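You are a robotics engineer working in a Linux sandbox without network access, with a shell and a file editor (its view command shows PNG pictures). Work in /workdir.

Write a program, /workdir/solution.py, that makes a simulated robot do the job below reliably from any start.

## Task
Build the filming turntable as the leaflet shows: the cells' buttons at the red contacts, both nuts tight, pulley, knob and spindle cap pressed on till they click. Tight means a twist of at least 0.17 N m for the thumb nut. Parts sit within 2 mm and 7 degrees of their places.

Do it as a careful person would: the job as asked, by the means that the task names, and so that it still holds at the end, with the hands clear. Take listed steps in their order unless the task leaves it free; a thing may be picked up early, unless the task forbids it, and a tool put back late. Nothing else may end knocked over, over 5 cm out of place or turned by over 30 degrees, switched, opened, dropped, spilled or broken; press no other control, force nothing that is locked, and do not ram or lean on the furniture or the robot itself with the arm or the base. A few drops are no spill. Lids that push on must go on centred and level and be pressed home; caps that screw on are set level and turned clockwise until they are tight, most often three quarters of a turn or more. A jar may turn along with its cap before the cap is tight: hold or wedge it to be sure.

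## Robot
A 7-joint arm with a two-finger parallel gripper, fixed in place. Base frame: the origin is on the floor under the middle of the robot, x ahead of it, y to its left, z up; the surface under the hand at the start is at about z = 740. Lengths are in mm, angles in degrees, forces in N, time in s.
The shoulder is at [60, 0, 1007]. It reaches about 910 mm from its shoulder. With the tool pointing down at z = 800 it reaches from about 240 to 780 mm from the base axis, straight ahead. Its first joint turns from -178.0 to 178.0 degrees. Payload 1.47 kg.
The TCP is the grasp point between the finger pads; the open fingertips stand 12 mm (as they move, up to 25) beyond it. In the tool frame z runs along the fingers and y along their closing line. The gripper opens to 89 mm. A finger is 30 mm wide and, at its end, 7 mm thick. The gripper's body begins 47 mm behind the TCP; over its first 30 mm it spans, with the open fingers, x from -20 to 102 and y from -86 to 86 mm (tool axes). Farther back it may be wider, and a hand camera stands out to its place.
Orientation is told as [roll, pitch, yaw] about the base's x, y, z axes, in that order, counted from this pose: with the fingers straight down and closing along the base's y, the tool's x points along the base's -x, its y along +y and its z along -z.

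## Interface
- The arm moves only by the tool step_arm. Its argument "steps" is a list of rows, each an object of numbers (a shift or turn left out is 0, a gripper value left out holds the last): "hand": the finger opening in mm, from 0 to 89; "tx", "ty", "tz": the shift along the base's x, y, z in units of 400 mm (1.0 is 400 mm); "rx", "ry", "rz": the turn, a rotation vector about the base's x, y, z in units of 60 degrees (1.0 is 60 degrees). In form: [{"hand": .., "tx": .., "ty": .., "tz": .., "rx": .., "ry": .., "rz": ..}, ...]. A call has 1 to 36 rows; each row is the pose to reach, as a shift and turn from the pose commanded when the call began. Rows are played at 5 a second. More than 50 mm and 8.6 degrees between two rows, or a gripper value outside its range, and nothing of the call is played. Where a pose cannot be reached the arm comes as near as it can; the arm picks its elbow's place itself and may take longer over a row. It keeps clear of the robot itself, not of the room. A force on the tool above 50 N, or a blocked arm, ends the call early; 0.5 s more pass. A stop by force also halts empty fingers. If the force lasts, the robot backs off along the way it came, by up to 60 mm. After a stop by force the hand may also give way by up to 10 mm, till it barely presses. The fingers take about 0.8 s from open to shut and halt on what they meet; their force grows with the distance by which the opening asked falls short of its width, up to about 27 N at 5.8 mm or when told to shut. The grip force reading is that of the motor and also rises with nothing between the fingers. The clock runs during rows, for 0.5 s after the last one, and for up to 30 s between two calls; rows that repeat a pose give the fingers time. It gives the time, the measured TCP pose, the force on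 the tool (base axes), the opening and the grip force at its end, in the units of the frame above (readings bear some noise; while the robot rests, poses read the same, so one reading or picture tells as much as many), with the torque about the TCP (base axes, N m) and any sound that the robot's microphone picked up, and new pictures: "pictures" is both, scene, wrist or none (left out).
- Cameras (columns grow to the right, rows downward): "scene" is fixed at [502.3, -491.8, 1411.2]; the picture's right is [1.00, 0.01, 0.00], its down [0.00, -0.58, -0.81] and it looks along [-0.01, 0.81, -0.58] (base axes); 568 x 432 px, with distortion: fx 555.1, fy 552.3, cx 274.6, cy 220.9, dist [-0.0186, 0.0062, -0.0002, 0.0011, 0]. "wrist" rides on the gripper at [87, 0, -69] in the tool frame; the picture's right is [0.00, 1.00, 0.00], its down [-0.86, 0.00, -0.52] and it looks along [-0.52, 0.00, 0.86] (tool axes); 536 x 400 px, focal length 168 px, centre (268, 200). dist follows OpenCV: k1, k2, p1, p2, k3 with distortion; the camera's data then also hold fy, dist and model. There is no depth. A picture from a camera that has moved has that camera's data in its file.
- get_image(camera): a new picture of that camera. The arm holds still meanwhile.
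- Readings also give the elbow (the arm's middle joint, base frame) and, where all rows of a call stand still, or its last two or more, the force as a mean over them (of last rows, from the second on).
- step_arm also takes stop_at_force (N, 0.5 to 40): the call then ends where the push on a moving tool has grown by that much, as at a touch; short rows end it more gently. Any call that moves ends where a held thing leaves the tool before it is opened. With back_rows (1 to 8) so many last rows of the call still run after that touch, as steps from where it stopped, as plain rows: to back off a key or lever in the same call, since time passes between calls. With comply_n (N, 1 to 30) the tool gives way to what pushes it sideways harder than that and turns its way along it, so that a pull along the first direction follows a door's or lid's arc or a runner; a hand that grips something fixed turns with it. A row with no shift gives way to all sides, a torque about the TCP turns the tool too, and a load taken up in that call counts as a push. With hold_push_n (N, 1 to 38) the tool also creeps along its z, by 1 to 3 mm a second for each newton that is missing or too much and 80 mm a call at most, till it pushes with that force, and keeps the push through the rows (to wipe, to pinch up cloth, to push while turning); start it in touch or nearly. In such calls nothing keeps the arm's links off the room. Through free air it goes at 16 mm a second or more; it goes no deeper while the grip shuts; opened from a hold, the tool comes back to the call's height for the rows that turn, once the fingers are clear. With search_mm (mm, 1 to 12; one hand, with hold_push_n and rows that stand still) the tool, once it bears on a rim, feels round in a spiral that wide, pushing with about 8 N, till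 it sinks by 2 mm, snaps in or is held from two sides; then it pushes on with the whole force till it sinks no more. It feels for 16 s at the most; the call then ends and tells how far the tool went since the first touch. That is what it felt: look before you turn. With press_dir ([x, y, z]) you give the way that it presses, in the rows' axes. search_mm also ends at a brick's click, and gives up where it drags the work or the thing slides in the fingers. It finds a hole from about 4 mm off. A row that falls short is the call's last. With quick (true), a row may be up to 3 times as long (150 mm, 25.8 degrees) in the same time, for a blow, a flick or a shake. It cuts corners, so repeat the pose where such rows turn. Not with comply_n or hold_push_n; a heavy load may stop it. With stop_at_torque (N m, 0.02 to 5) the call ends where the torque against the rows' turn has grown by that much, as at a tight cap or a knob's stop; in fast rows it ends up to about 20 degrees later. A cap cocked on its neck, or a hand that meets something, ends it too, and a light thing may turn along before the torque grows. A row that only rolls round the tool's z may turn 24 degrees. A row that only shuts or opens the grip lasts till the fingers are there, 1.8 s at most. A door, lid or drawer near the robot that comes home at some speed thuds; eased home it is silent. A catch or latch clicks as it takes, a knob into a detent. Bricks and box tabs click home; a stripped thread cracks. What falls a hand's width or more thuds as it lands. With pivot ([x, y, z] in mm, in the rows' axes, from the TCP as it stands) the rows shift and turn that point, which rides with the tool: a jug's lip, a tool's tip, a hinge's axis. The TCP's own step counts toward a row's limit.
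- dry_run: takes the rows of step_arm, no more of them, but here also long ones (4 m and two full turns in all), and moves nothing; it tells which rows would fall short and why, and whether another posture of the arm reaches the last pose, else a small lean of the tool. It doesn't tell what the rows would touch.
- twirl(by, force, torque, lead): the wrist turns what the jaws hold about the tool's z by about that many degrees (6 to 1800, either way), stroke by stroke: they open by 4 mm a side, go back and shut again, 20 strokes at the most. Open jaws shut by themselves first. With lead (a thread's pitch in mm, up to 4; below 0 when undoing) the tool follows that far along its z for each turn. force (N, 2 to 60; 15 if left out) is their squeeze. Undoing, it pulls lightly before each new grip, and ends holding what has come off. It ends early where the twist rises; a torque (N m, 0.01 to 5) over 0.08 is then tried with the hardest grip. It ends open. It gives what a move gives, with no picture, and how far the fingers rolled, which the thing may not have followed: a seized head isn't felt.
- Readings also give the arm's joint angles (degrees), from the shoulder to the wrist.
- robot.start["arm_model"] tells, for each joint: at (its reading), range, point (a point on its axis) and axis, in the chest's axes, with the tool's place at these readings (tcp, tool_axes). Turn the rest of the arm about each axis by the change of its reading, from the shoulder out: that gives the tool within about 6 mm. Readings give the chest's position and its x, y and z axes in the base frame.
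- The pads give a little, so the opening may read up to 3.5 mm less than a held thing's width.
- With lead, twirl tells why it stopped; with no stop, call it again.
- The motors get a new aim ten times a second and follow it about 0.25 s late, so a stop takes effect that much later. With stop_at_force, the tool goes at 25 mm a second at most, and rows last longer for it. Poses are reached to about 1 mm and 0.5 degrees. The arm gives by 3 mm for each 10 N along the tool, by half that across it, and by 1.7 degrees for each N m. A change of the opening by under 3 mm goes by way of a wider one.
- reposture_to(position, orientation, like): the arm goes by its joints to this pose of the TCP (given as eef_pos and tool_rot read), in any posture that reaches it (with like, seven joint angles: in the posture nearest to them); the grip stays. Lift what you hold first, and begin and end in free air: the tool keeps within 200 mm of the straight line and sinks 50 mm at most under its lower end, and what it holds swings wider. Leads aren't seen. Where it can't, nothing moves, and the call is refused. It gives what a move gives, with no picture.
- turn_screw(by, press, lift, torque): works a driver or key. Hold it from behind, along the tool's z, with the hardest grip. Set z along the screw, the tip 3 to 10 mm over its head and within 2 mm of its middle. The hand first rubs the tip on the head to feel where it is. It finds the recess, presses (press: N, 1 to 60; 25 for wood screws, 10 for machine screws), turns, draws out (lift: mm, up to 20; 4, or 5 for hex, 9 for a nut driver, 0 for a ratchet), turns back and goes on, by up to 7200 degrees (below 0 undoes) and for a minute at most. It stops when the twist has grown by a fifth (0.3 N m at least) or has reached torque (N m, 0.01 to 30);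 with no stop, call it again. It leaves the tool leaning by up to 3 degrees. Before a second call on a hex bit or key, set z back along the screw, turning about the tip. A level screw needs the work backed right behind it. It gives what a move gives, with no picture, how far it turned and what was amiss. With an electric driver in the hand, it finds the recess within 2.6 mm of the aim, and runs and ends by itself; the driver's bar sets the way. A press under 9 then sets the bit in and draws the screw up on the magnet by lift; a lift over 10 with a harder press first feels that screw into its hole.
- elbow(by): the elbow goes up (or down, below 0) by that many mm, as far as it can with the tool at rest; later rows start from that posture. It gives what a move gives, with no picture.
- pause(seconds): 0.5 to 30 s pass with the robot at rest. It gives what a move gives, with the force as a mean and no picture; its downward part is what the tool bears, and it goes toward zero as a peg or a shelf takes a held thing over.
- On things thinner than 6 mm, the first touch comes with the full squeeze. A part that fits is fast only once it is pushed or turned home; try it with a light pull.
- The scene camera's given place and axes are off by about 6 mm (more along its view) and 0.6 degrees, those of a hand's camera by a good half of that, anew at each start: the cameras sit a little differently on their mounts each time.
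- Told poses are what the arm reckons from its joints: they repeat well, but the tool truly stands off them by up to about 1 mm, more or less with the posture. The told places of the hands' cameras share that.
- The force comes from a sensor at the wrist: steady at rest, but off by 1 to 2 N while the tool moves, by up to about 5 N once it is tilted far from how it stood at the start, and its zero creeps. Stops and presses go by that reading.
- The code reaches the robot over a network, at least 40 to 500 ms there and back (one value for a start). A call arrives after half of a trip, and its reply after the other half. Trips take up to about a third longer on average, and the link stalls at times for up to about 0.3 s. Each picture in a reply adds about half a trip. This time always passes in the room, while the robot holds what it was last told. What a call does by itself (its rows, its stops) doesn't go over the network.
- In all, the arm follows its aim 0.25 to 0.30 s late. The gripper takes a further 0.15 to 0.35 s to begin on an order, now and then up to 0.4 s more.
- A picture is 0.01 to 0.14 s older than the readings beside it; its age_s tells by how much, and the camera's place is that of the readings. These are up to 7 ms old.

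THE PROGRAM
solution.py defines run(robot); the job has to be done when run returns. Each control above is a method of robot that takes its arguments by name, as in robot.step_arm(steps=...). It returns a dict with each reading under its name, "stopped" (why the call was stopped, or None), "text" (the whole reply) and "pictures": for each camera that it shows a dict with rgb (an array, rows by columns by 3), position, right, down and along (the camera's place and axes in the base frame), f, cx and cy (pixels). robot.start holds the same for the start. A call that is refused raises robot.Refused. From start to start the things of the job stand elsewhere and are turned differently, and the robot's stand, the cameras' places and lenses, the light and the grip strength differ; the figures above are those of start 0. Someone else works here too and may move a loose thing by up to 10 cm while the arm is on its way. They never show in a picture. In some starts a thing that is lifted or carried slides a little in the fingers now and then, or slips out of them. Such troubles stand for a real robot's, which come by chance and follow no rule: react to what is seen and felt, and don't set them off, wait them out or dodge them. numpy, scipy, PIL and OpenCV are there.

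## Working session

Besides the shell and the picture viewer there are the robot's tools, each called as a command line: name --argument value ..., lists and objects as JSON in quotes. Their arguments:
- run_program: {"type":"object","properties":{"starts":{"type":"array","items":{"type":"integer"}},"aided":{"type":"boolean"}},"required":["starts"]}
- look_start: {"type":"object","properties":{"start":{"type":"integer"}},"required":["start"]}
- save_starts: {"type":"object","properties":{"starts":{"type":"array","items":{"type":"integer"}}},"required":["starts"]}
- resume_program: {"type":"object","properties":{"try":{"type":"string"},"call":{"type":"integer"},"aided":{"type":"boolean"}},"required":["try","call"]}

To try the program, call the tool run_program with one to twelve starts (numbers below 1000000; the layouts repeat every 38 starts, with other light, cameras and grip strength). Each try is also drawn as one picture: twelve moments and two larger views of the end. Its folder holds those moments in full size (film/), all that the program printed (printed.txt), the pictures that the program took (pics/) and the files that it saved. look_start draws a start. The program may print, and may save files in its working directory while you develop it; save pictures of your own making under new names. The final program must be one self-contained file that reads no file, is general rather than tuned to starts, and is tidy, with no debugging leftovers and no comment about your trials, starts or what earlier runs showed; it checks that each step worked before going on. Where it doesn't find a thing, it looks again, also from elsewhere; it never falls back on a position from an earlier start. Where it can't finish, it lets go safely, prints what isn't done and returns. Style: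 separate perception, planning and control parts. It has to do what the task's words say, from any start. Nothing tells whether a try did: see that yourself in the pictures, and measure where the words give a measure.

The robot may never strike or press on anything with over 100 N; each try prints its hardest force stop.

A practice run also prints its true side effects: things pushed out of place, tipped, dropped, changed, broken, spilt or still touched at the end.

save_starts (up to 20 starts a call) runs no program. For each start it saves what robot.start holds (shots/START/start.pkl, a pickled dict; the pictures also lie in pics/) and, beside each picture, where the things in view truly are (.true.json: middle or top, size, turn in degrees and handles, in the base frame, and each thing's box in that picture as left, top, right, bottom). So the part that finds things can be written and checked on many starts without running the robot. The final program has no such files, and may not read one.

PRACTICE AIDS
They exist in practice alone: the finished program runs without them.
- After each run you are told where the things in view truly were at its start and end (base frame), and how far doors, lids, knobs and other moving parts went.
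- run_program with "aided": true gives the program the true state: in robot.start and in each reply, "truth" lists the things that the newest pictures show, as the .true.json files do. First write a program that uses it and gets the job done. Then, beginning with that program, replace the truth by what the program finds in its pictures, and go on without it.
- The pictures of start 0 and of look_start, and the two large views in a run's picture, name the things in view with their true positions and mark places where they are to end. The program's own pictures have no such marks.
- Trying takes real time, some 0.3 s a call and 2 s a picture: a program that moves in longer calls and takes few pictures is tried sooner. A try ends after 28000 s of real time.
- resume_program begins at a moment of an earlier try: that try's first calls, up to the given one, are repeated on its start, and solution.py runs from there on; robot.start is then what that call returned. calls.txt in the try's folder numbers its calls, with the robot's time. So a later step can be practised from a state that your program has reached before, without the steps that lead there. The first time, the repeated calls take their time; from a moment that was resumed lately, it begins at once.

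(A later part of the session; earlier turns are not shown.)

run_program --starts '[114,146,150,139,134,125,132,117,148,129]' --aided true

```text
start 114: the program ran to its end; ended at 1403 s after 502 calls; force stops 0; side effects: none; picture: runs/023_start114/film.png
truly, at the start (base frame, mm): turntable base middle [541.0, 367.0, 773.0], turned -56.0 degrees; small motor middle [559.0, 100.0, 752.0], turned -29.0 degrees; idler wheel middle [401.0, 309.0, 747.0], turned -34.0 degrees; thrust bearing middle [233.0, 445.0, 744.0], turned -123.0 degrees; drive wheel middle [354.0, 466.0, 748.0], turned -34.0 degrees; steel ball middle [726.0, 363.0, 748.0], turned 30.0 degrees; steel ball middle [634.0, 52.0, 748.0], turned -95.0 degrees; steel ball middle [799.0, 129.0, 748.0], turned 152.0 degrees; steel ball middle [656.0, 90.0, 748.0], turned 13.0 degrees; cell cover middle [773.0, 249.0, 759.0], turned -45.0 degrees; control board middle [866.0, 241.0, 755.0], turned -25.0 degrees; turntable platter middle [371.0, 711.0, 747.0], turned -131.0 degrees; walnut riser middle [295.0, 540.0, 757.0], turned 164.0 degrees; drive pulley middle [487.0, 252.0, 746.0], turned -96.0 degrees; teal cell middle [667.0, 203.0, 757.0], turned -45.0 degrees; teal cell middle [726.0, 143.0, 757.0], turned -45.0 degrees
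truly, at the end (base frame, mm): turntable base middle [540.0, 366.0, 773.0], turned -56.0 degrees; small motor middle [545.0, 358.0, 762.0], turned 123.0 degrees; cell cover middle [611.0, 324.0, 777.0], turned -57.0 degrees; control board middle [554.0, 278.0, 769.0], turned -56.0 degrees; turntable platter middle [511.0, 410.0, 791.0], turned -145.0 degrees; walnut riser middle [511.0, 411.0, 806.0], turned 153.0 degrees; drive pulley middle [545.0, 358.0, 773.0], turned -1.0 degrees; teal cell middle [598.0, 316.0, 763.0], turned -56.0 degrees; thumb nut middle [586.0, 361.0, 785.0], turned -20.0 degrees; thumb nut middle [635.0, 288.0, 785.0], turned -27.0 degrees; speed knob middle [554.0, 278.0, 779.0], turned 28.0 degrees; turntable leaflet middle [710.0, 547.0, 873.0], turned -45.0 degrees; parts rest middle [725.0, 201.0, 748.0], turned -45.0 degrees
Trying again: the motor does not go home
Trying again: the motor does not go home
Trying again: the fingers did not close on the drive wheel as they should
Trying again: the drive wheel has left the fingers
The turntable is built.

start 146: the program ran to its end; ended at 1491 s after 487 calls; force stops 0; side effects: none; picture: runs/023_start146/film.png
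truly, at the start (base frame, mm): turntable base middle [525.0, 525.0, 773.0], turned -44.0 degrees; small motor middle [182.0, 558.0, 752.0], turned 41.0 degrees; idler wheel middle [399.0, 307.0, 747.0], turned -148.0 degrees; thrust bearing middle [354.0, 534.0, 744.0], turned 70.0 degrees; drive wheel middle [255.0, 482.0, 748.0], turned 58.0 degrees; steel ball middle [448.0, 240.0, 748.0], turned -74.0 degrees; steel ball middle [356.0, 357.0, 748.0], turned 133.0 degrees; steel ball middle [498.0, 321.0, 748.0], turned 8.0 degrees; steel ball middle [523.0, 352.0, 748.0], turned -83.0 degrees; cell cover middle [729.0, 362.0, 759.0], turned -34.0 degrees; control board middle [612.0, 140.0, 751.0], turned -17.0 degrees; turntable platter middle [316.0, 715.0, 747.0], turned 45.0 degrees; walnut riser middle [200.0, 669.0, 757.0], turned -46.0 degrees; drive pulley middle [427.0, 458.0, 746.0], turned -55.0 degrees; teal cell middle [633.0, 295.0, 757.0], turned -34.0 degrees; teal cell middle [703.0, 249.0, 757.0], turned -34.0 degrees
truly, at the end (base frame, mm): turntable base middle [524.0, 526.0, 773.0], turned -44.0 degrees; cell cover middle [602.0, 501.0, 777.0], turned -44.0 degrees; control board middle [556.0, 443.0, 769.0], turned -44.0 degrees; turntable platter middle [486.0, 563.0, 791.0], turned 16.0 degrees; walnut riser middle [486.0, 562.0, 806.0], turned -78.0 degrees; teal cell middle [592.0, 489.0, 763.0], turned -44.0 degrees; thumb nut middle [633.0, 469.0, 785.0], turned -16.0 degrees; thumb nut middle [570.0, 530.0, 785.0], turned -145.0 degrees; speed knob middle [556.0, 443.0, 779.0], turned 101.0 degrees; turntable leaflet middle [671.0, 671.0, 873.0], turned -45.0 degrees; parts rest middle [691.0, 305.0, 748.0], turned -34.0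 degrees
Trying again: the arm was stopped in row 8: the held thing left the tool; the commanded pose is now the measured one
Trying again: the motor does not go home
The turntable is built.

start 150: the program ran to its end; ended at 2116 s after 589 calls; force stops 0; side effects: none; picture: runs/023_start150/film.png
truly, at the start (base frame, mm): turntable base middle [562.0, 494.0, 773.0], turned -48.0 degrees; small motor middle [400.0, 346.0, 752.0], turned 119.0 degrees; idler wheel middle [271.0, 548.0, 747.0], turned -41.0 degrees; thrust bearing middle [258.0, 681.0, 744.0], turned 176.0 degrees; drive wheel middle [323.0, 475.0, 748.0], turned -26.0 degrees; steel ball middle [739.0, 98.0, 748.0], turned -16.0 degrees; steel ball middle [702.0, 370.0, 748.0], turned -47.0 degrees; steel ball middle [520.0, 230.0, 748.0], turned 62.0 degrees; steel ball middle [606.0, 296.0, 748.0], turned 53.0 degrees; cell cover middle [775.0, 311.0, 759.0], turned -47.0 degrees; control board middle [618.0, 147.0, 751.0], turned 62.0 degrees; turntable platter middle [386.0, 640.0, 747.0], turned -45.0 degrees; walnut riser middle [227.0, 593.0, 757.0], turned 36.0 degrees; drive pulley middle [455.0, 442.0, 746.0], turned 113.0 degrees; teal cell middle [667.0, 268.0, 757.0], turned -47.0 degrees; teal cell middle [724.0, 206.0, 757.0], turned -47.0 degrees
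truly, at the end (base frame, mm): turntable base middle [561.0, 494.0, 773.0], turned -48.0 degrees; small motor middle [568.0, 487.0, 762.0], turned 132.0 degrees; idler wheel middle [555.0, 502.0, 774.0], turned 0.0 degrees; drive wheel middle [526.0, 534.0, 775.0], turned -44.0 degrees; steel ball middle [529.0, 589.0, 776.0], turned 29.0 degrees; steel ball middle [702.0, 370.0, 748.0], turned -47.0 degrees; steel ball middle [581.0, 531.0, 776.0], turned 73.0 degrees; steel ball middle [471.0, 537.0, 776.0], turned 153.0 degrees; cell cover middle [637.0, 462.0, 777.0], turned -48.0 degrees; control board middle [586.0, 410.0, 769.0], turned -48.0 degrees; turntable platter middle [386.0, 640.0, 747.0], turned -45.0 degrees; walnut riser middle [227.0, 593.0, 757.0], turned 36.0 degrees; drive pulley middle [568.0, 487.0, 773.0], turned -161.0 degrees; teal cell middle [626.0, 452.0, 763.0], turned -48.0 degrees; thumb nut middle [607.0, 495.0, 785.0], turned 4.0 degrees; thumb nut middle [666.0, 429.0, 785.0], turned -53.0 degrees
Trying again: the thumb nut is no longer where it was
Trying again: the ball cannot be taken where it lies
Trying again: the ball cannot be taken where it lies
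Trying again: the ball cannot be taken where it lies
Trying again: the ball cannot be taken where it lies
Trying again: the ball cannot be taken where it lies
Trying again: the ball cannot be taken where it lies
Stopped, as the attempts are used up. Not fitted: ball, platter, spindle cap, riser

start 139: the program ran to its end; ended at 1405 s after 465 calls; force stops 0; side effects: none; picture: runs/023_start139/film.png
truly, at the start (base frame, mm): turntable base middle [552.0, 507.0, 773.0], turned -48.0 degrees; small motor middle [604.0, 325.0, 752.0], turned 175.0 degrees; idler wheel middle [380.0, 478.0, 747.0], turned -150.0 degrees; thrust bearing middle [227.0, 500.0, 744.0], turned -80.0 degrees; drive wheel middle [307.0, 558.0, 748.0], turned -36.0 degrees; steel ball middle [640.0, 108.0, 748.0], turned -137.0 degrees; steel ball middle [531.0, 235.0, 761.0], turned 17.0 degrees; steel ball middle [690.0, 384.0, 748.0], turned 49.0 degrees; steel ball middle [552.0, 179.0, 748.0], turned 113.0 degrees; cell cover middle [773.0, 320.0, 759.0], turned -45.0 degrees; control board middle [757.0, 134.0, 751.0], turned -36.0 degrees; turntable platter middle [379.0, 676.0, 747.0], turned 145.0 degrees; walnut riser middle [221.0, 623.0, 757.0], turned -10.0 degrees; drive pulley middle [422.0, 438.0, 746.0], turned -153.0 degrees; teal cell middle [667.0, 273.0, 757.0], turned -45.0 degrees; teal cell middle [726.0, 214.0, 757.0], turned -45.0 degrees
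truly, at the end (base frame, mm): turntable base middle [552.0, 506.0, 773.0], turned -48.0 degrees; small motor middle [559.0, 499.0, 762.0], turned 132.0 degrees; cell cover middle [627.0, 474.0, 777.0], turned -48.0 degrees; control board middle [578.0, 421.0, 769.0], turned -48.0 degrees; turntable platter middle [518.0, 546.0, 791.0], turned 140.0 degrees; walnut riser middle [518.0, 546.0, 806.0], turned -27.0 degrees; drive pulley middle [559.0, 499.0, 773.0], turned -67.0 degrees; thumb nut middle [598.0, 507.0, 785.0], turned 10.0 degrees; thumb nut middle [657.0, 442.0, 785.0], turned 137.0 degrees; speed knob middle [578.0, 421.0, 779.0], turned -156.0 degrees; turntable leaflet middle [713.0, 625.0, 873.0], turned -46.0 degrees; parts rest middle [725.0, 272.0, 748.0], turned -45.0 degrees
The turntable is built.

start 134: the program ran to its end; ended at 1916 s after 574 calls; force stops 0; side effects: none; picture: runs/023_start134/film.png
truly, at the start (base frame, mm): turntable base middle [495.0, 485.0, 773.0], turned -61.0 degrees; small motor middle [419.0, 355.0, 752.0], turned -115.0 degrees; idler wheel middle [228.0, 491.0, 747.0], turned -73.0 degrees; thrust bearing middle [291.0, 426.0, 744.0], turned -91.0 degrees; drive wheel middle [218.0, 582.0, 748.0], turned 140.0 degrees; steel ball middle [567.0, 175.0, 748.0], turned -79.0 degrees; steel ball middle [642.0, 155.0, 748.0], turned -116.0 degrees; steel ball middle [367.0, 401.0, 748.0], turned 134.0 degrees; steel ball middle [540.0, 205.0, 761.0], turned 138.0 degrees; cell cover middle [736.0, 364.0, 759.0], turned -47.0 degrees; control board middle [786.0, 223.0, 751.0], turned 52.0 degrees; turntable platter middle [368.0, 685.0, 747.0], turned -45.0 degrees; walnut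 riser middle [212.0, 698.0, 757.0], turned 37.0 degrees; drive pulley middle [370.0, 417.0, 746.0], turned -132.0 degrees; teal cell middle [628.0, 321.0, 757.0], turned -47.0 degrees; teal cell middle [685.0, 260.0, 757.0], turned -47.0 degrees
truly, at the end (base frame, mm): turntable base middle [495.0, 484.0, 773.0], turned -61.0 degrees; small motor middle [419.0, 355.0, 752.0], turned -115.0 degrees; steel ball middle [567.0, 175.0, 748.0], turned -79.0 degrees; steel ball middle [642.0, 155.0, 748.0], turned -116.0 degrees; steel ball middle [367.0, 401.0, 748.0], turned 134.0 degrees; steel ball middle [518.0, 259.0, 748.0], turned 138.0 degrees; cell cover middle [561.0, 436.0, 777.0], turned 119.0 degrees; control board middle [786.0, 223.0, 751.0], turned 52.0 degrees; turntable platter middle [368.0, 685.0, 747.0], turned -45.0 degrees; walnut riser middle [212.0, 698.0, 757.0], turned 37.0 degrees; drive pulley middle [370.0, 417.0, 746.0], turned -132.0 degrees; teal cell middle [548.0, 429.0, 763.0], turned -62.0 degrees; thumb nut middle [547.0, 506.0, 763.0], turned 165.0 degrees; thumb nut middle [539.0, 475.0, 785.0], turned 58.0 degrees; speed knob middle [461.0, 308.0, 748.0], turned 145.0 degrees; spindle cap middle [334.0, 453.0, 746.0], turned -57.0 degrees
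Trying again: the thumb nut has left the fingers
Trying again: the thumb nut cannot be taken where it lies
Trying again: the thumb nut cannot be taken where it lies
Trying again: there is no room to look at a place
Trying again: the thumb nut cannot be taken where it lies
Trying again: the thumb nut cannot be taken where it lies
Trying again: the thumb nut is not to be found
Trying again: the thumb nut is no longer where it was
Trying again: the fingers did not close on the thumb nut as they should
Stopped, as the attempts are used up. Not fitted: thumb nut, thrust bearing, control board, motor, knob, pulley, drive wheel, idler wheel, ball, ball, ball, ball, platter, spindle cap, riser

start 125: the program ran to its end; ended at 1471 s after 489 calls; force stops 0; side effects: none; picture: runs/023_start125/film.png
truly, at the start (base frame, mm): turntable base middle [436.0, 501.0, 773.0], turned -41.0 degrees; small motor middle [375.0, 327.0, 752.0], turned -174.0 degrees; idler wheel middle [240.0, 454.0, 747.0], turned 116.0 degrees; thrust bearing middle [135.0, 532.0, 744.0], turned -109.0 degrees; drive wheel middle [214.0, 554.0, 748.0], turned 115.0 degrees; steel ball middle [662.0, 127.0, 748.0], turned -19.0 degrees; steel ball middle [460.0, 192.0, 748.0], turned 96.0 degrees; steel ball middle [758.0, 349.0, 748.0], turned -26.0 degrees; steel ball middle [571.0, 145.0, 748.0], turned -35.0 degrees; cell cover middle [668.0, 338.0, 759.0], turned -42.0 degrees; control board middle [496.0, 254.0, 757.0], turned -44.0 degrees; turntable platter middle [279.0, 675.0, 747.0], turned -45.0 degrees; walnut riser middle [112.0, 617.0, 757.0], turned 139.0 degrees; drive pulley middle [277.0, 406.0, 746.0], turned -8.0 degrees; teal cell middle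 [564.0, 287.0, 757.0], turned -42.0 degrees; teal cell middle [626.0, 230.0, 757.0], turned -42.0 degrees
truly, at the end (base frame, mm): turntable base middle [436.0, 498.0, 773.0], turned -42.0 degrees; small motor middle [442.0, 491.0, 762.0], turned -42.0 degrees; cell cover middle [514.0, 474.0, 777.0], turned -43.0 degrees; control board middle [470.0, 416.0, 769.0], turned -42.0 degrees; turntable platter middle [396.0, 534.0, 791.0], turned -57.0 degrees; walnut riser middle [397.0, 534.0, 806.0], turned 112.0 degrees; drive pulley middle [442.0, 491.0, 773.0], turned 74.0 degrees; teal cell middle [504.0, 463.0, 763.0], turned -42.0 degrees; thumb nut middle [546.0, 445.0, 785.0], turned -121.0 degrees; thumb nut middle [481.0, 504.0, 785.0], turned 117.0 degrees; speed knob middle [470.0, 416.0, 779.0], turned -17.0 degrees; turntable leaflet middle [626.0, 620.0, 873.0], turned -47.0 degrees; parts rest middle [622.0, 288.0, 748.0], turned -42.0 degrees
Trying again: the arm was stopped in row 19: the held thing left the tool; the commanded pose is now the measured one
Trying again: the cell does not go home
Trying again: the arm was stopped in row 15: the held thing left the tool; the commanded pose is now the measured one
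Trying again: the arm was stopped in row 10: the held thing left the tool; the commanded pose is now the measured one
Trying again: the pulley is no longer where it was
The turntable is built.

start 132: the program ran to its end; ended at 1154 s after 412 calls; force stops 0; side effects: none; picture: runs/023_start132/film.png
truly, at the start (base frame, mm): turntable base middle [436.0, 466.0, 773.0], turned -46.0 degrees; small motor middle [368.0, 256.0, 752.0], turned 134.0 degrees; idler wheel middle [373.0, 374.0, 747.0], turned -63.0 degrees; thrust bearing middle [107.0, 568.0, 744.0], turned -77.0 degrees; drive wheel middle [164.0, 480.0, 748.0], turned -171.0 degrees; steel ball middle [409.0, 187.0, 748.0], turned -29.0 degrees; steel ball middle [631.0, 175.0, 748.0], turned 176.0 degrees; steel ball middle [588.0, 385.0, 756.0], turned -121.0 degrees; steel ball middle [424.0, 126.0, 748.0], turned 57.0 degrees; cell cover middle [632.0, 320.0, 759.0], turned -45.0 degrees; control board middle [686.0, 236.0, 757.0], turned 172.0 degrees; turntable platter middle [250.0, 613.0, 747.0], turned -42.0 degrees; walnut riser middle [143.0, 709.0, 757.0], turned 46.0 degrees; drive pulley middle [322.0, 384.0, 746.0], turned 170.0 degrees; teal cell middle [525.0, 273.0, 757.0], turned -45.0 degrees; teal cell middle [585.0, 214.0, 757.0], turned -45.0 degrees
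truly, at the end (base frame, mm): turntable base middle [436.0, 466.0, 773.0], turned -46.0 degrees; small motor middle [443.0, 458.0, 762.0], turned -47.0 degrees; cell cover middle [512.0, 436.0, 777.0], turned -46.0 degrees; control board middle [465.0, 382.0, 769.0], turned -46.0 degrees; turntable platter middle [400.0, 504.0, 791.0], turned -58.0 degrees; walnut riser middle [400.0, 504.0, 806.0], turned 14.0 degrees; drive pulley middle [443.0, 458.0, 773.0], turned -117.0 degrees; teal cell middle [502.0, 427.0, 763.0], turned -46.0 degrees; thumb nut middle [543.0, 405.0, 785.0], turned 178.0 degrees; thumb nut middle [482.0, 468.0, 785.0], turned -52.0 degrees; speed knob middle [465.0, 382.0, 779.0], turned -146.0 degrees; turntable leaflet middle [583.0, 601.0, 873.0], turned -42.0 degrees; parts rest middle [583.0, 272.0, 748.0], turned -45.0 degrees
The turntable is built.

start 117: the program ran to its end; ended at 1203 s after 437 calls; force stops 0; side effects: none; picture: runs/023_start117/film.png
truly, at the start (base frame, mm): turntable base middle [435.0, 529.0, 773.0], turned -45.0 degrees; small motor middle [231.0, 564.0, 752.0], turned -71.0 degrees; idler wheel middle [101.0, 757.0, 747.0], turned 66.0 degrees; thrust bearing middle [328.0, 360.0, 744.0], turned 129.0 degrees; drive wheel middle [154.0, 612.0, 748.0], turned -98.0 degrees; steel ball middle [233.0, 436.0, 748.0], turned 92.0 degrees; steel ball middle [303.0, 494.0, 748.0], turned -47.0 degrees; steel ball middle [723.0, 375.0, 748.0], turned -81.0 degrees; steel ball middle [576.0, 177.0, 748.0], turned -103.0 degrees; cell cover middle [632.0, 391.0, 759.0], turned -45.0 degrees; control board middle [390.0, 334.0, 751.0], turned -144.0 degrees; turntable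 platter middle [231.0, 726.0, 747.0], turned -41.0 degrees; walnut riser middle [59.0, 680.0, 757.0], turned -45.0 degrees; drive pulley middle [316.0, 449.0, 746.0], turned 74.0 degrees; teal cell middle [525.0, 344.0, 757.0], turned -45.0 degrees; teal cell middle [585.0, 285.0, 757.0], turned -45.0 degrees
truly, at the end (base frame, mm): turntable base middle [433.0, 528.0, 773.0], turned -45.0 degrees; small motor middle [441.0, 521.0, 762.0], turned -46.0 degrees; cell cover middle [510.0, 499.0, 777.0], turned 134.0 degrees; control board middle [463.0, 444.0, 769.0], turned -45.0 degrees; turntable platter middle [396.0, 565.0, 791.0], turned -57.0 degrees; walnut riser middle [394.0, 565.0, 806.0], turned -77.0 degrees; drive pulley middle [441.0, 521.0, 773.0], turned 148.0 degrees; teal cell middle [500.0, 489.0, 763.0], turned -45.0 degrees; thumb nut middle [479.0, 531.0, 785.0], turned 84.0 degrees; thumb nut middle [541.0, 468.0, 785.0], turned 94.0 degrees; speed knob middle [463.0, 444.0, 779.0], turned 17.0 degrees; turntable leaflet middle [561.0, 685.0, 873.0], turned -48.0 degrees; parts rest middle [583.0, 343.0, 748.0], turned -45.0 degrees
Trying again: the arm was stopped in row 8: the held thing left the tool; the commanded pose is now the measured one
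The turntable is built.

start 148: the program ran to its end; ended at 1380 s after 493 calls; force stops 0; side effects: none; picture: runs/023_start148/film.png
truly, at the start (base frame, mm): turntable base middle [461.0, 501.0, 773.0], turned -40.0 degrees; small motor middle [363.0, 424.0, 752.0], turned -163.0 degrees; idler wheel middle [189.0, 793.0, 747.0], turned -25.0 degrees; thrust bearing middle [196.0, 501.0, 744.0], turned -64.0 degrees; drive wheel middle [135.0, 534.0, 748.0], turned -129.0 degrees; steel ball middle [506.0, 205.0, 761.0], turned -114.0 degrees; steel ball middle [540.0, 115.0, 748.0], turned 99.0 degrees; steel ball middle [440.0, 344.0, 748.0], turned -62.0 degrees; steel ball middle [713.0, 260.0, 748.0], turned -114.0 degrees; cell cover middle [657.0, 355.0, 759.0], turned -45.0 degrees; control board middle [326.0, 345.0, 751.0], turned 105.0 degrees; turntable platter middle [285.0, 671.0, 747.0], turned -162.0 degrees; walnut riser middle [85.0, 609.0, 757.0], turned 96.0 degrees; drive pulley middle [415.0, 393.0, 746.0], turned -179.0 degrees; teal cell middle [551.0, 307.0, 757.0], turned -45.0 degrees; teal cell middle [611.0, 248.0, 757.0], turned -45.0 degrees
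truly, at the end (base frame, mm): turntable base middle [461.0, 501.0, 773.0], turned -40.0 degrees; small motor middle [469.0, 495.0, 762.0], turned -41.0 degrees; cell cover middle [540.0, 480.0, 777.0], turned -40.0 degrees; control board middle [497.0, 421.0, 769.0], turned -40.0 degrees; turntable platter middle [421.0, 535.0, 791.0], turned 173.0 degrees; walnut riser middle [421.0, 535.0, 806.0], turned 56.0 degrees; teal cell middle [531.0, 468.0, 763.0], turned -40.0 degrees; thumb nut middle [574.0, 451.0, 785.0], turned 161.0 degrees; thumb nut middle [506.0, 508.0, 785.0], turned 162.0 degrees; speed knob middle [497.0, 421.0, 779.0], turned -56.0 degrees; turntable leaflet middle [604.0, 653.0, 873.0], turned -45.0 degrees; parts rest middle [609.0, 306.0, 748.0], turned -45.0 degrees
Trying again: the fingers met something above the control board
Trying again: the fingers met something above the control board
Trying again: the fingers met something above the control board
Trying again: the motor does not go home
The turntable is built.

start 129: the program ran to its end; ended at 1163 s after 386 calls; force stops 0; side effects: none; picture: runs/023_start129/film.png
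truly, at the start (base frame, mm): turntable base middle [338.0, 487.0, 773.0], turned -45.0 degrees; small motor middle [328.0, 337.0, 752.0], turned 4.0 degrees; idler wheel middle [234.0, 337.0, 747.0], turned 110.0 degrees; thrust bearing middle [25.0, 452.0, 744.0], turned -106.0 degrees; drive wheel middle [89.0, 536.0, 748.0], turned -72.0 degrees; steel ball middle [438.0, 132.0, 748.0], turned 35.0 degrees; steel ball middle [279.0, 292.0, 761.0], turned -80.0 degrees; steel ball middle [470.0, 103.0, 748.0], turned -96.0 degrees; steel ball middle [422.0, 241.0, 756.0], turned -137.0 degrees; cell cover middle [539.0, 343.0, 759.0], turned -33.0 degrees; control board middle [591.0, 140.0, 751.0], turned -19.0 degrees; turntable platter middle [174.0, 668.0, 747.0], turned -40.0 degrees; walnut riser middle [20.0, 618.0, 757.0], turned 91.0 degrees; drive pulley middle [181.0, 460.0, 746.0], turned 124.0 degrees; teal cell middle [445.0, 276.0, 757.0], turned -33.0 degrees; teal cell middle [515.0, 230.0, 757.0], turned -33.0 degrees
truly, at the end (base frame, mm): turntable base middle [338.0, 487.0, 773.0], turned -45.0 degrees; cell cover middle [414.0, 460.0, 777.0], turned 135.0 degrees; control board middle [367.0, 405.0, 769.0], turned -45.0 degrees; turntable platter middle [300.0, 524.0, 791.0], turned -54.0 degrees; walnut riser middle [301.0, 525.0, 806.0], turned 61.0 degrees; teal cell middle [404.0, 449.0, 763.0], turned -45.0 degrees; thumb nut middle [446.0, 429.0, 785.0], turned -29.0 degrees; thumb nut middle [383.0, 491.0, 785.0], turned -6.0 degrees; speed knob middle [367.0, 405.0, 779.0], turned -50.0 degrees; turntable leaflet middle [498.0, 618.0, 873.0], turned -45.0 degrees; parts rest middle [502.0, 286.0, 748.0], turned -33.0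 degrees
The turntable is built.
```

```bash
cd /workdir && tmp/sm.sh 023_start114 023_start146 023_start139 023_start125 023_start132 023_start117 023_start148 023_start129 2>&1 | cut -c1-700
```

```text
### 023_start114 table 740.1  grip 27.9
   | RAW out of reach, approached as far as the arm can: row 1
  cover 192.2 call 54 | draw
  thumb nut 253.3 call 75 | N2339:111s,51,26s,1s stops3
  thumb nut 408.2 call 122 | N2235:39s,49s,0s,0s stops4
  control board 600.5 call 183 | move aside control board ; stage 19.4 ; RAW out of reach, approached as far as the arm can: row 1 ; peck [0.9 0. 0. ] 6.7 ; peck [0.45 0.78 0. ] 6.7 ; peck [-0.45 0.78 0. ] 7.1
  motor 699.2 call 219 | peck [0.9 0. 0. ] 5.72 ; peck [0.45 0.78 0. ] 6.02 ; peck [-0.45 0.78 0. ] 5.92 ; peck [-0.9 0. 0. ] 5.62 ; peck [-0.45 -0.78 0. ] 5.82 ; peck [ 0.45 -0.78 0. ] 5.72 ; peck [1.47 0.85 0. ] 5.82 ; peck [0. 1.7 0. ] 5.72 ; peck [-1.47 0.85 0. ] 5.52 ; peck [-1.47 -0.85 0. ] 5.62 ; peck [-0. -1.7 0. ] 5.72 ; peck [ 1.47 -0.85 0. ] 5.72 ; d[1.58, 0.11, 5.82] ; !! trouble the motor does not go home call 253 ; peck [0.9 0. 0. ] 5.52 ; peck [0.45 0.78 0. ] 5.62 ; peck [-0.45 0.78 0. ] 5.72 ; peck [-0.9 0. 0. ] 5.62 ; peck [-0.45 -0.78 0. ] 5.62 ; peck [ 0.45 -0.78 0. ] 5.82 ; peck [1.47 0.85 0. ] 5.72 ; peck [0. 1.7 0. ] 5.72 ; peck [-1.47 0.85 0. ] 5.82 ; peck [-1.47 -0.85
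  drive wheel 984.3 call 347 | !! trouble the fingers did not close on the drive wheel as they should call 354 ; LOST drive wheel from [353.96 465.02 740.1 ] at [354. 465.1 774.1] call 357 [([401.0, 309.0, 747.0], 0), ([275.0, 438.0, 748.0], 0 ; !! trouble the drive wheel has left the fingers call 366 ; LOST drive wheel from [274.41 436.9 740.1 ] at [274.4 437.1 794. ] call 370 [([401.0, 309.0, 747.0], 0), ([275.0, 438.0, 748.0], 0
  ball 1243.0 call 442 | ex[0.68, -0.57, 0.49] 0.55/0.42
### 023_start146 table 740.4  grip 27.5
   | RAW out of reach, approached as far as the arm can: row 1 ; RAW out of reach, approached as far as the arm can: row 1 ; RAW out of reach, approached as far as the arm can: row 1
  cell 78.6 call 24 | !! trouble  row 8: the held thing left the tool call 32 ; LOST cell from [702.13 248.39 748.4 ] at [689. 310.3 829.2] call 36 [([729.0, 362.0, 759.0], 0), ([633.0, 295.0, 757.0], 11), ([70
  cover 238.6 call 70 | draw
  thumb nut 303.8 call 91 | d[-0.72, 0.43, 8.19] ; N2260:30s,25s,26s,0s stops4
  thumb nut 575.8 call 171 | N2233:26s,51,6s,4s stops3
  motor 914.0 call 268 | peck [0.9 0. 0. ] 6.2 ; peck [0.45 0.78 0. ] 6.1 ; peck [-0.45 0.78 0. ] 6.1 ; peck [-0.9 0. 0. ] 6.2 ; peck [-0.45 -0.78 0. ] 6.1 ; peck [ 0.45 -0.78 0. ] 6.0 ; peck [1.47 0.85 0. ] 6.0 ; peck [0. 1.7 0. ] 6.2 ; peck [-1.47 0.85 0. ] 6.1 ; peck [-1.47 -0.85 0. ] 6.3 ; peck [-0. -1.7 0. ] 6.2 ; peck [ 1.47 -0.85 0. ] 6.1 ; d[1.58, -0.08, 6.1] ; !! trouble the motor does not go home call 302 ; slide 3.25 0 0.58 still [0.13] best 3.25 0 ; peck [0.9 0. 0. ] 5.44
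  pulley 1085.2 call 341 | d[0.19, 1.05, 8.27] ; d[0.19, 1.05, 8.27]
  ball 1247.4 call 399 | d[0.59, 1.32, 4.39] ; ex[0.23, -0.41, -1.06] 0.58/0.45
### 023_start139 table 739.4  grip 19.7
   | RAW out of reach, approached as far as the arm can: row 1 ; RAW out of reach, approached as far as the arm can: row 1 ; RAW out of reach, approached as far as the arm can: row 1 ; RAW out of reach, approached as far as the arm can: row 1
  cover 196.5 call 57 | draw
  thumb nut 263.8 call 80 | N2346:60s,51,51,19s stops2
  thumb nut 535.4 call 159 | move aside ball ; stage 0.48 ; N2409:54s,51,51,9s stops2
  motor 927.6 call 282 | peck [0.9 0. 0. ] 5.9 ; peck [0.45 0.78 0. ] 5.6 ; peck [-0.45 0.78 0. ] 5.9
  platter 1277.4 call 416 | not there [379.75 674.65 739.4 ]
  spindle cap 1319.2 call 432 | d[-1.68, 1.51, -2.0]S
  riser 1358.6 call 448 | d[0.17, 1.05, 10.5] ; d[-0.69, 2.63, -0.2] ; ex[0.81, 1.59, -0.47] 0.73/0.62
### 023_start125 table 740.1  grip 25.9
   | RAW out of reach, approached as far as the arm can: row 1 ; RAW out of reach, approached as far as the arm can: row 1 ; RAW out of reach, approached as far as the arm can: row 1
  cell 78.0 call 24 | !! trouble  row 19: the held thing left the tool call 32 ; LOST cell from [563.32 284.85 748.1 ] at [524.5 488.9 813.7] call 36 [([668.0, 338.0, 759.0], 0), ([535.0, 489.0, 769.0], 84), ([6 ; d[-1.58, 1.04, 3.83] ; d[-0.63, 0.4, 1.33] ; d[-0.17, -0.91, -1.37] ; !! trouble the cell does not go home call 55 ; d[1.39, 0.09, 6.3] ; d[1.42, -2.26, -0.0]S ; d[1.42, -2.26, -0.0]S ; d[1.42, -2.26, -0.0]S
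  thumb nut 378.9 call 110 | N2283:67s,51,15s,12s stops3
  thumb nut 535.5 call 157 | N2205:27s,29s,0s,0s stops4
  control board 718.5 call 218 | move aside control board ; stage 4.97 ; !! trouble  row 15: the held thing left the tool call 228 ; LOST control board from [499.25 256.39 746.65] at [457.1 301.6 807.8] call 232 [([475.0, 297.0, 755.0], 7)] ; move aside control board ; stage 3.39 ; peck [0.9 0. 0. ] 7.1 ; peck [0.45 0.78 0. ] 6.7 ; peck [-0.45 0.78 0. ] 7.0
  motor 860.8 call 268 | !! trouble  row 10: the held thing left the tool call 276 ; LOST motor from [375.22 325.63 740.1 ] at [403. 376.6 823.7] call 280 [([408.0, 367.0, 752.0], 90)] ; move aside motor ; stage 14.9 ; RAW out of reach, approached as far as the arm can: row 1 ; peck [0.9 0. 0. ] 6.01 ; peck [0.45 0.78 0. ] 6.01 ; peck [-0.45 0.78 0. ] 5.91 ; peck [-0.9 0. 0. ] 6.01
  pulley 1043.4 call 334 | !! trouble the pulley is no longer where it was call 337 ; not there [277.35 405.21 740.1 ]
  ball 1181.4 call 385 | slide 1.0 0 0.02 still [-0.18] best 7.5 0  ; ex[0.27, -0.84, 0.15] 0.69/0.58
  ball 1224.1 call 400 | RAW out of reach, approached as far as the arm can: row 1 ; ex[0.25, -0.68, -1.08] 0.55/0.32
### 023_start132 table 740.4  grip 27.7
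   | RAW out of reach, approached as far as the arm can: row 1
  thumb nut 227.8 call 68 | N2286:76s,51,11s,9s stops3
  thumb nut 378.5 call 115 | N2230:27s,51,3s,1s stops3
  control board 600.5 call 198 | move aside control board ; stage 3.66
  motor 677.8 call 226 | peck [0.9 0. 0. ] 6.1 ; peck [0.45 0.78 0. ] 6.1 ; peck [-0.45 0.78 0. ] 5.9 ; peck [-0.9 0. 0. ] 6.1 ; d[-1.56, 0.68, 0.1] ; RAW out of reach, approached as far as the arm can: row 1
  ball 918.0 call 323 | slide 1.75 0 0.14 still [-0.09] best 1.75 
  riser 1104.8 call 395 | d[0.35, 0.06, 9.9]
### 023_start117 table 739.4  grip 27.8
   | RAW out of reach, approached as far as the arm can: row 1 ; RAW out of reach, approached as far as the arm can: row 1
  cell 74.5 call 23 | RAW out of reach, approached as far as the arm can: row 1
  cell 149.7 call 40 | !! trouble  row 8: the held thing left the tool call 48 ; LOST cell from [583.33 283.94 747.4 ] at [567.4 351.9 827.7] call 52 [([632.0, 391.0, 759.0], 0), ([522.0, 511.0, 763.0], 10), ([5
  thumb nut 272.0 call 85 | N2204:68s,17s,15s,13s stops4
  thumb nut 462.1 call 162 | N2195:31s,11s,4s,3s stops4
  pulley 800.8 call 288 | d[0.29, 1.46, 0.04]S ; d[0.29, 1.46, 0.04]S ; d[0.36, 1.39, 0.04]S
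  idler wheel 876.2 call 317 | d[0.17, 1.32, 0.22] ; RAW out of reach, approached as far as the arm can: row 1
  ball 917.3 call 332 | slide 11.75 0 0.27 still [0.08] best 11.75 ; d[0.6, 1.49, 3.88] ; ex[0.17, -0.14, 0.54] 0.37/0.31
  ball 957.6 call 347 | d[0.73, 1.63, 3.9] ; ex[0.2, -0.09, -0.94] 0.47/0.33
  ball 996.9 call 361 | d[0.04, 1.35, 3.81] ; ex[-0.11, -1.01, -4.63] -0.02/0.42
  ball 1031.8 call 375 | d[0.55, 1.51, 4.0] ; ex[0.15, -0.78, -1.17] 0.52/0.38
  platter 1065.4 call 389 | d[0.03, 1.57, 0.42]
  riser 1139.8 call 419 | d[0.48, 0.46, 10.1] ; d[-1.59, -2.82, 0.3]
### 023_start148 table 739.7  grip 23.2
   | RAW out of reach, approached as far as the arm can: row 1 ; RAW out of reach, approached as far as the arm can: row 1
  thumb nut 231.0 call 69 | N2259:82s,51,19s,17s stops3
  thumb nut 411.8 call 130 | move aside ball ; stage 0.49 ; N2236:29s,51,4s,0s stops3
  control board 629.3 call 205 | !! trouble the fingers met something above the control board call 210 ; !! trouble the fingers met something above the control board call 218 ; !! trouble the fingers met something above the control board call 226
  motor 770.9 call 253 | peck [0.9 0. 0. ] 5.93 ; peck [0.45 0.78 0. ] 5.93 ; peck [-0.45 0.78 0. ] 6.03 ; peck [-0.9 0. 0. ] 6.03 ; peck [-0.45 -0.78 0. ] 6.13 ; peck [ 0.45 -0.78 0. ] 5.93 ; peck [1.47 0.85 0. ] 5.93 ; peck [0. 1.7 0. ] 5.83 ; peck [-1.47 0.85 0. ] 5.93 ; peck [-1.47 -0.85 0. ] 6.03 ; peck [-0. -1.7 0. ] 5.83 ; peck [ 1.47 -0.85 0. ] 5.53 ; d[1.67, 0.69, 5.83] ; !! trouble the motor does not go home call 287 ; peck [0.9 0. 0. ] 6.02 ; peck [0.45 0.78 0. ] 5.92 ; peck [-0.45 0.78 0. ] 6.02 ; peck [-0.9 0. 0. ] 5.92 ; peck [-0.45 -0.78 0. ] 5.82
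  knob 908.3 call 319 | slide 7.5 0 0.76 still [-0.36] best 7.5 0  ; d[-0.18, 1.42, 7.4] ; d[-0.18, 1.42, 7.4] ; d[-0.69, -1.38, -2.0]S ; d[-0.69, -1.38, -2.0]S ; d[-0.58, -0.89, -2.0]S
  idler wheel 1026.0 call 364 | stage 10.6 ; d[-0.57, 0.47, 13.9]
  ball 1102.4 call 391 | slide 6.0 0 0.26 still [-0.03] best 6.0 0 
  ball 1218.0 call 433 | ex[-0.23, 0.84, -1.27] 0.7/0.5
### 023_start129 table 739.7  grip 28.4
   | RAW out of reach, approached as far as the arm can: row 1
  cell 152.6 call 38 | RAW out of reach, approached as far as the arm can: row 1
  cover 198.6 call 55 | d[0.46, 0.92, 11.6] ; RAW out of reach, approached as far as the arm can: row 1
  thumb nut 244.7 call 72 | N2267:40s,50,25s,0s stops3
  thumb nut 402.4 call 119 | move aside ball ; stage 0.5  ; N2225:58s,17s,0s,0s stops4
  motor 664.1 call 208 | peck [0.9 0. 0. ] 5.7
  drive wheel 784.8 call 254 | slide 3.75 0 0.84 still [0.46] best 3.75 0
  ball 903.0 call 296 | ex[0.28, -0.18, 0.02] 0.5/0.41
  platter 1027.2 call 338 | RAW out of reach, approached as far as the arm can: row 1
  riser 1109.4 call 369 | slide 3.0 0 0.84 still [0.45] best 3.0 0 0 ; d[0.18, 1.34, 11.3] ; d[0.53, 1.56, 0.8]
```

```bash
cd /workdir && cat tmp/st.sh; tmp/st.sh motor '023_*' | cut -c1-600
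```

```text
#!/bin/bash
# per-run insertion record of one part: st.sh NAME [glob]
for f in /workdir/runs/${2:-0[12][0-9]_*}/log.txt; do python - "$1" "$f" <<'PY'
import sys,re
name,f=sys.argv[1:]; on=False; out=[]
for l in open(f):
    if l.startswith('=='): on=l[3:].startswith(name)
    if not on or l.startswith('     '): continue
    l=re.sub(r' +',' ',l).strip(); num=lambda s:[round(float(x),1) for x in s.split()]
    if l.startswith('plan'): b=re.findall(r'\[(.*?)\]',l); out.append('| tw%d/%d x%g w%s'%(num(b[0])[5],num(b[1])[5],num(b[2])[0],l.split()[-1]))
    elif l.startswith('depth'): out.append('d'+str(num(re.search(r'\[(.*?)\]',l)[1])).replace(' ',''))
    elif l.startswith('peck'): out.append('p')
    elif l.startswith('examined'): out.append('ex'+str(num(re.search(r'\[(.*?)\]',l)[1])).replace(' ','')+l.split(']')[1].split()[0])
if out: print(f.split('/')[-2],*out)
PY
done
023_start114 | tw-39/86 x-9 w24.8 p p p p p p p p p p p p d[1.6,0.1,5.8] | tw5/86 x-9 w24.8 p p p p p p p p p p p p d[1.4,0.4,5.7] | tw5/86 x-9 w24.8 d[0.3,0.8,-0.3] ex[-0.2,-0.3,-0.5]-2.3
023_start117 | tw35/79 x-9 w24.8 d[-0.2,0.5,-0.0] ex[-0.2,-0.1,-0.6]-0.8
023_start125 | tw-36/85 x-9 w24.8 | tw58/85 x-9 w24.8 p p p p d[-0.1,0.6,0.2] ex[-0.1,-0.4,-0.1]-1.2
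023_start129 | tw-46/75 x-9 w24.8 p d[0.4,0.3,-0.3] ex[-0.3,0.1,-0.5]-0.1
023_start132 | tw-83/83 x-9 w24.8 p p p p d[-1.6,0.7,0.1] ex[-0.0,0.7,0.6]-2.5
023_start139 | tw-36/-93 x9 w24.8 p p p d[-0.5,1.3,-0.1] ex[0.1,0.4,0.6]2.2
023_start146 | tw-29/87 x-9 w24.8 p p p p p p p p p p p p d[1.6,-0.1,6.1] | tw-8/87 x-9 w24.8 p d[0.8,0.0,0.0] ex[-0.0,-0.5,-0.9]-1.5
023_start148 | tw-33/88 x-9 w24.8 p p p p p p p p p p p p d[1.7,0.7,5.8] | tw4/88 x-9 w24.8 p p p p p d[-0.8,0.7,-0.1] ex[0.1,0.5,-0.7]2.0
023_start150 | tw72/87 x-9 w24.8 p p p p p d[-0.4,0.2,-0.1] ex[-0.5,0.3,-0.5]0.8
```

```bash
cd /workdir && tmp/st.sh motor '02[01]_*' | cut -c1-300; for r in 114 146 148 132 150 139; do echo "## $r"; awk '/^== motor/{on=1} /^== knob/{on=0} on' runs/023_start$r/log.txt | grep -E 'TRUTH|plan|slide|gripped|examined|trouble' | cut -c1-170; done
```

```text
020_start42 | tw-73/-78 x9 w24.8 d[-0.1,0.3,6.2] d[-0.1,-0.3,-0.6] ex[-0.6,-0.2,0.0]1.0
020_start48 | tw-10/-71 x9 w24.8 d[0.2,-0.1,6.2] d[0.9,-1.2,-0.1] ex[-0.1,-0.1,0.2]4.2
020_start50 | tw-70/89 x-9 w24.8 d[0.0,0.3,4.6] d[1.1,0.4,-1.5] ex[-0.5,0.5,0.7]-1.1
020_start52 | tw-75/86 x-9 w24.8 d[-0.2,0.4,6.0] d[-0.1,-1.1,-0.8] ex[0.2,-0.4,-0.2]-0.6
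021_start102 | tw3/-89 x9 w24.8 d[0.3,1.0,6.0] d[0.8,-0.8,-0.1] ex[0.1,0.3,-0.4]-4.8
021_start105 | tw-82/77 x9 w24.8 d[0.4,-0.1,7.0] d[-1.4,0.6,0.2] ex[-0.1,0.4,-0.8]1.2
021_start106 | tw57/-80 x9 w24.8 d[0.1,0.4,6.1] d[-3.3,-1.0,1.9] ex[-3.3,-0.1,1.1]0.9 ex[-4.0,-0.1,3.7]0.4 | tw2/-80 x9 w24.8 d[0.3,1.1,6.0] d[-0.7,0.2,-0.6] ex[0.2,-0.5,-1.1]-3.7
021_start111 | tw-55/84 x-9 w24.8 d[-0.3,1.0,-0.0] ex[0.0,-0.3,0.2]-1.6
021_start113 | tw-6/-89 x9 w24.8 d[-0.2,0.3,5.3] d[-1.7,0.1,2.1] ex[-2.6,0.1,2.0]-6.2 ex[-3.1,0.1,3.9]-4.1 | tw-2/-89 x9 w24.8 d[-0.1,0.7,5.5] d[-2.1,-1.4,1.8] ex[-2.5,-0.5,2.0]-7.4 ex[-3.3,-0.5,4.2]-2.7 | tw-5/-89 x9 w24.8 d[0.2,0.8,-0.3] ex[0.0,0.4,-0.9]-4.0
021_start76 | tw-40/86 x-9 w24.8 d[0.1,0.3,5.8] d[0.3,-0.1,-0.4] ex[0.3,0.3,-0.1]-0.8
021_start81 | tw-65/74 x-9 w24.8 d[0.3,0.6,-0.3] ex[-0.3,-0.3,-0.7]-0.6
021_start85 | tw-87/86 x-9 w24.8 | tw-1/86 x-9 w24.8 d[0.0,0.2,5.7] d[-2.4,-0.3,1.4] ex[-3.9,0.2,3.4]-2.7 ex[-3.8,0.1,2.7]-1.3 | tw-10/86 x-9 w24.8 d[-0.4,1.2,5.8] d[-0.3,0.1,-0.8] ex[0.0,-0.3,-0.7]4.5
021_start97 | tw0/82 x9 w24.8 | tw93/82 x9 w24.8 d[0.4,-0.3,-0.3] ex[0.0,0.4,-0.2]0.4
021_start98 | tw86/78 x-9 w24.8 d[-0.7,0.2,5.9] d[0.3,-0.1,-0.7] ex[-0.2,-0.4,-0.5]1.6
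## 114
  plan 4.78 [515.54  10.68 772.26  -0.     0.   -39.4 ] [602.9   37.25 782.26   0.     0.    86.82] [-9.    0.   32.16] 24.8
  TRUTH small motor [-0.24 -0.21 -0.6 ] yaw 180 tilt 0
  gripped [-0.19  0.63 -0.28] width 24.8 24.8
  slide 0.0 0 0.13 still [0.13] best 0.0 0 0.13
  TRUTH small motor [ 0.73 -0.57 -0.08] yaw -180 tilt 0
!! trouble the motor does not go home call 253
  slide 0.0 0 0.27 still [0.27] best 0.0 0 0.27
  TRUTH small motor [-0.85  0.4  -0.09] yaw -170 tilt 0
  plan 4.61 [503.75  50.13 772.26  -0.    -0.     5.91] [603.16  37.26 782.26  -0.    -0.    86.77] [-9.   -0.   32.16] 24.8
  TRUTH small motor [-0.67 -0.31 -0.6 ] yaw 180 tilt 0
  gripped [-0.73 -0.35  0.22] width 24.8 24.8
  slide 0.0 0 0.31 still [0.31] best 0.0 0 0.31
  TRUTH small motor [-0.33  0.09 -0.03] yaw 180 tilt 0
!! trouble the motor does not go home call 295
  slide 0.0 0 0.49 still [0.49] best 0.0 0 0.49
  TRUTH small motor [-0.96  0.85  0.59] yaw -172 tilt 0
  plan 4.61 [504.64  50.15 772.26  -0.    -0.     5.67] [602.98  37.26 782.26   0.     0.    86.75] [-9.   -0.   32.16] 24.8
  TRUTH small motor [-1.04  0.15 -0.6 ] yaw 178 tilt 0
  gripped [-0.53 -0.39  0.02] width 24.8 24.8
  slide 0.0 0 0.37 still [0.37] best 0.0 0 0.37
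  TRUTH small motor [-0.02  0.04  0.68] yaw 178 tilt 0
  examined [-0.19 -0.31 -0.49] -2.3 score 0.61 nominal 0.54
  TRUTH small motor [-0.29  0.19 -0.6 ] yaw 178 tilt 0
## 146
  plan 4.74 [579.6   77.32 772.56  -0.     0.   -29.75] [701.27  48.54 782.56   0.     0.    87.75] [-9.   -0.   32.16] 24.8
  TRUTH small motor [-0.12 -1.16 -0.9 ] yaw -7 tilt 0
  gripped [-0.23  0.1  -0.26] width 24.8 24.8
  slide 0.0 0 0.56 still [0.56] best 0.0 0 0.56
  TRUTH small motor [-0.05 -0.32 -0.4 ] yaw -7 tilt 0
!! trouble the motor does not go home call 302
  slide 0.0 0 0.58 still [0.58] best 0.0 0 0.58
  TRUTH small motor [ 0.04  0.34 -0.38] yaw -8 tilt 0
  plan 4.63 [608.85  62.06 772.56  -0.     0.    -8.62] [701.29  48.54 782.56   0.     0.    87.68] [-9.   -0.   32.16] 24.8
  TRUTH small motor [-0.68 -0.48 -0.9 ] yaw -1 tilt 0
  gripped [0.33 0.15 0.25] width 24.8 24.8
  slide 3.25 0 0.58 still [0.13] best 3.25 0 0.58
  TRUTH small motor [-0.7   0.05 -3.27] yaw -3 tilt 2
  examined [-0.04 -0.49 -0.86] -1.5 score 0.62 nominal 0.62
  TRUTH small motor [ 0.22 -0.09 -0.9 ] yaw 178 tilt 0
## 148
  plan 4.76 [529.13  53.98 771.86   0.     0.   -33.  ] [641.86  51.25 781.86   0.     0.    88.51] [-9.    0.   32.16] 24.8
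  TRUTH small motor [-0.06 -0.92 -0.2 ] yaw 176 tilt 0
  gripped [-0.52  0.55 -0.1 ] width 24.9 24.8
  slide 0.0 0 0.48 still [0.48] best 0.0 0 0.48
  TRUTH small motor [0.12 0.03 0.65] yaw 176 tilt 0
!! trouble the motor does not go home call 287
  slide 0.0 0 0.62 still [0.62] best 0.0 0 0.62
  TRUTH small motor [-0.26  0.16 -0.11] yaw 176 tilt 2
  plan 4.61 [580.05  68.49 771.86  -0.    -0.     4.03] [641.9   51.25 781.86   0.     0.    88.47] [-9.    0.   32.16] 24.8
  TRUTH small motor [-0.42  0.82 -0.2 ] yaw 180 tilt 0
  gripped [-0.98 -0.37 -0.18] width 24.9 24.8
  slide 0.0 0 0.56 still [0.56] best 0.0 0 0.56
  TRUTH small motor [-0.75  0.19 -0.04] yaw 179 tilt 0
  examined [ 0.08  0.5  -0.68] 2.0 score 0.6 nominal 0.58
  TRUTH small motor [ 0.06  0.53 -0.2 ] yaw -1 tilt 0
## 132
  plan 4.99 [401.16  38.33 772.56   0.     0.   -83.82] [599.15  50.95 782.56   0.     0.    83.27] [-9.   -0.   32.16] 24.8
  TRUTH small motor [ 0.8  -0.07 -0.9 ] yaw 0 tilt 0
  gripped [-0.1   0.14 -0.36] width 24.8 24.8
  slide 0.0 0 0.34 still [0.34] best 0.0 0 0.34
  TRUTH small motor [ 0.73  0.13 -0.2 ] yaw 0 tilt 1
  examined [-0.03  0.65  0.56] -2.5 score 0.62 nominal 0.59
  TRUTH small motor [-0.17  0.41 -0.9 ] yaw -1 tilt 0
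## 150
  plan 4.95 [487.92  46.66 771.66   0.     0.    72.49] [704.08  44.68 781.66   0.     0.    87.22] [-9.   -0.   32.16] 24.8
  TRUTH small motor [-1.27 -0.03  0.  ] yaw 1 tilt 0
  gripped [-0.07 -0.7   0.2 ] width 24.8 24.8
  slide 0.0 0 0.43 still [0.43] best 0.0 0 0.43
  TRUTH small motor [-2.08 -0.04  1.03] yaw 0 tilt 0
  examined [-0.5   0.27 -0.48] 0.8 score 0.64 nominal 0.58
  TRUTH small motor [1.73 0.11 0.  ] yaw -180 tilt 0
## 139
  plan 4.8 [625.25  31.16 771.56  -0.     0.   -36.6 ] [705.57  45.6  781.56   0.     0.   -93.74] [ 9.   -0.   32.16] 24.8
  TRUTH small motor [ 0.34 -2.28  0.1 ] yaw 1 tilt 0
  gripped [ 0.02 -0.23  0.04] width 24.8 24.8
  slide 0.0 0 0.4 still [0.4] best 2.25 0 0.44
  TRUTH small motor [ 1.56 -0.93  1.2 ] yaw 1 tilt 0
  examined [0.08 0.43 0.64] 2.2 score 0.72 nominal 0.7
  TRUTH small motor [-1.67  0.63  0.1 ] yaw -179 tilt 0
```

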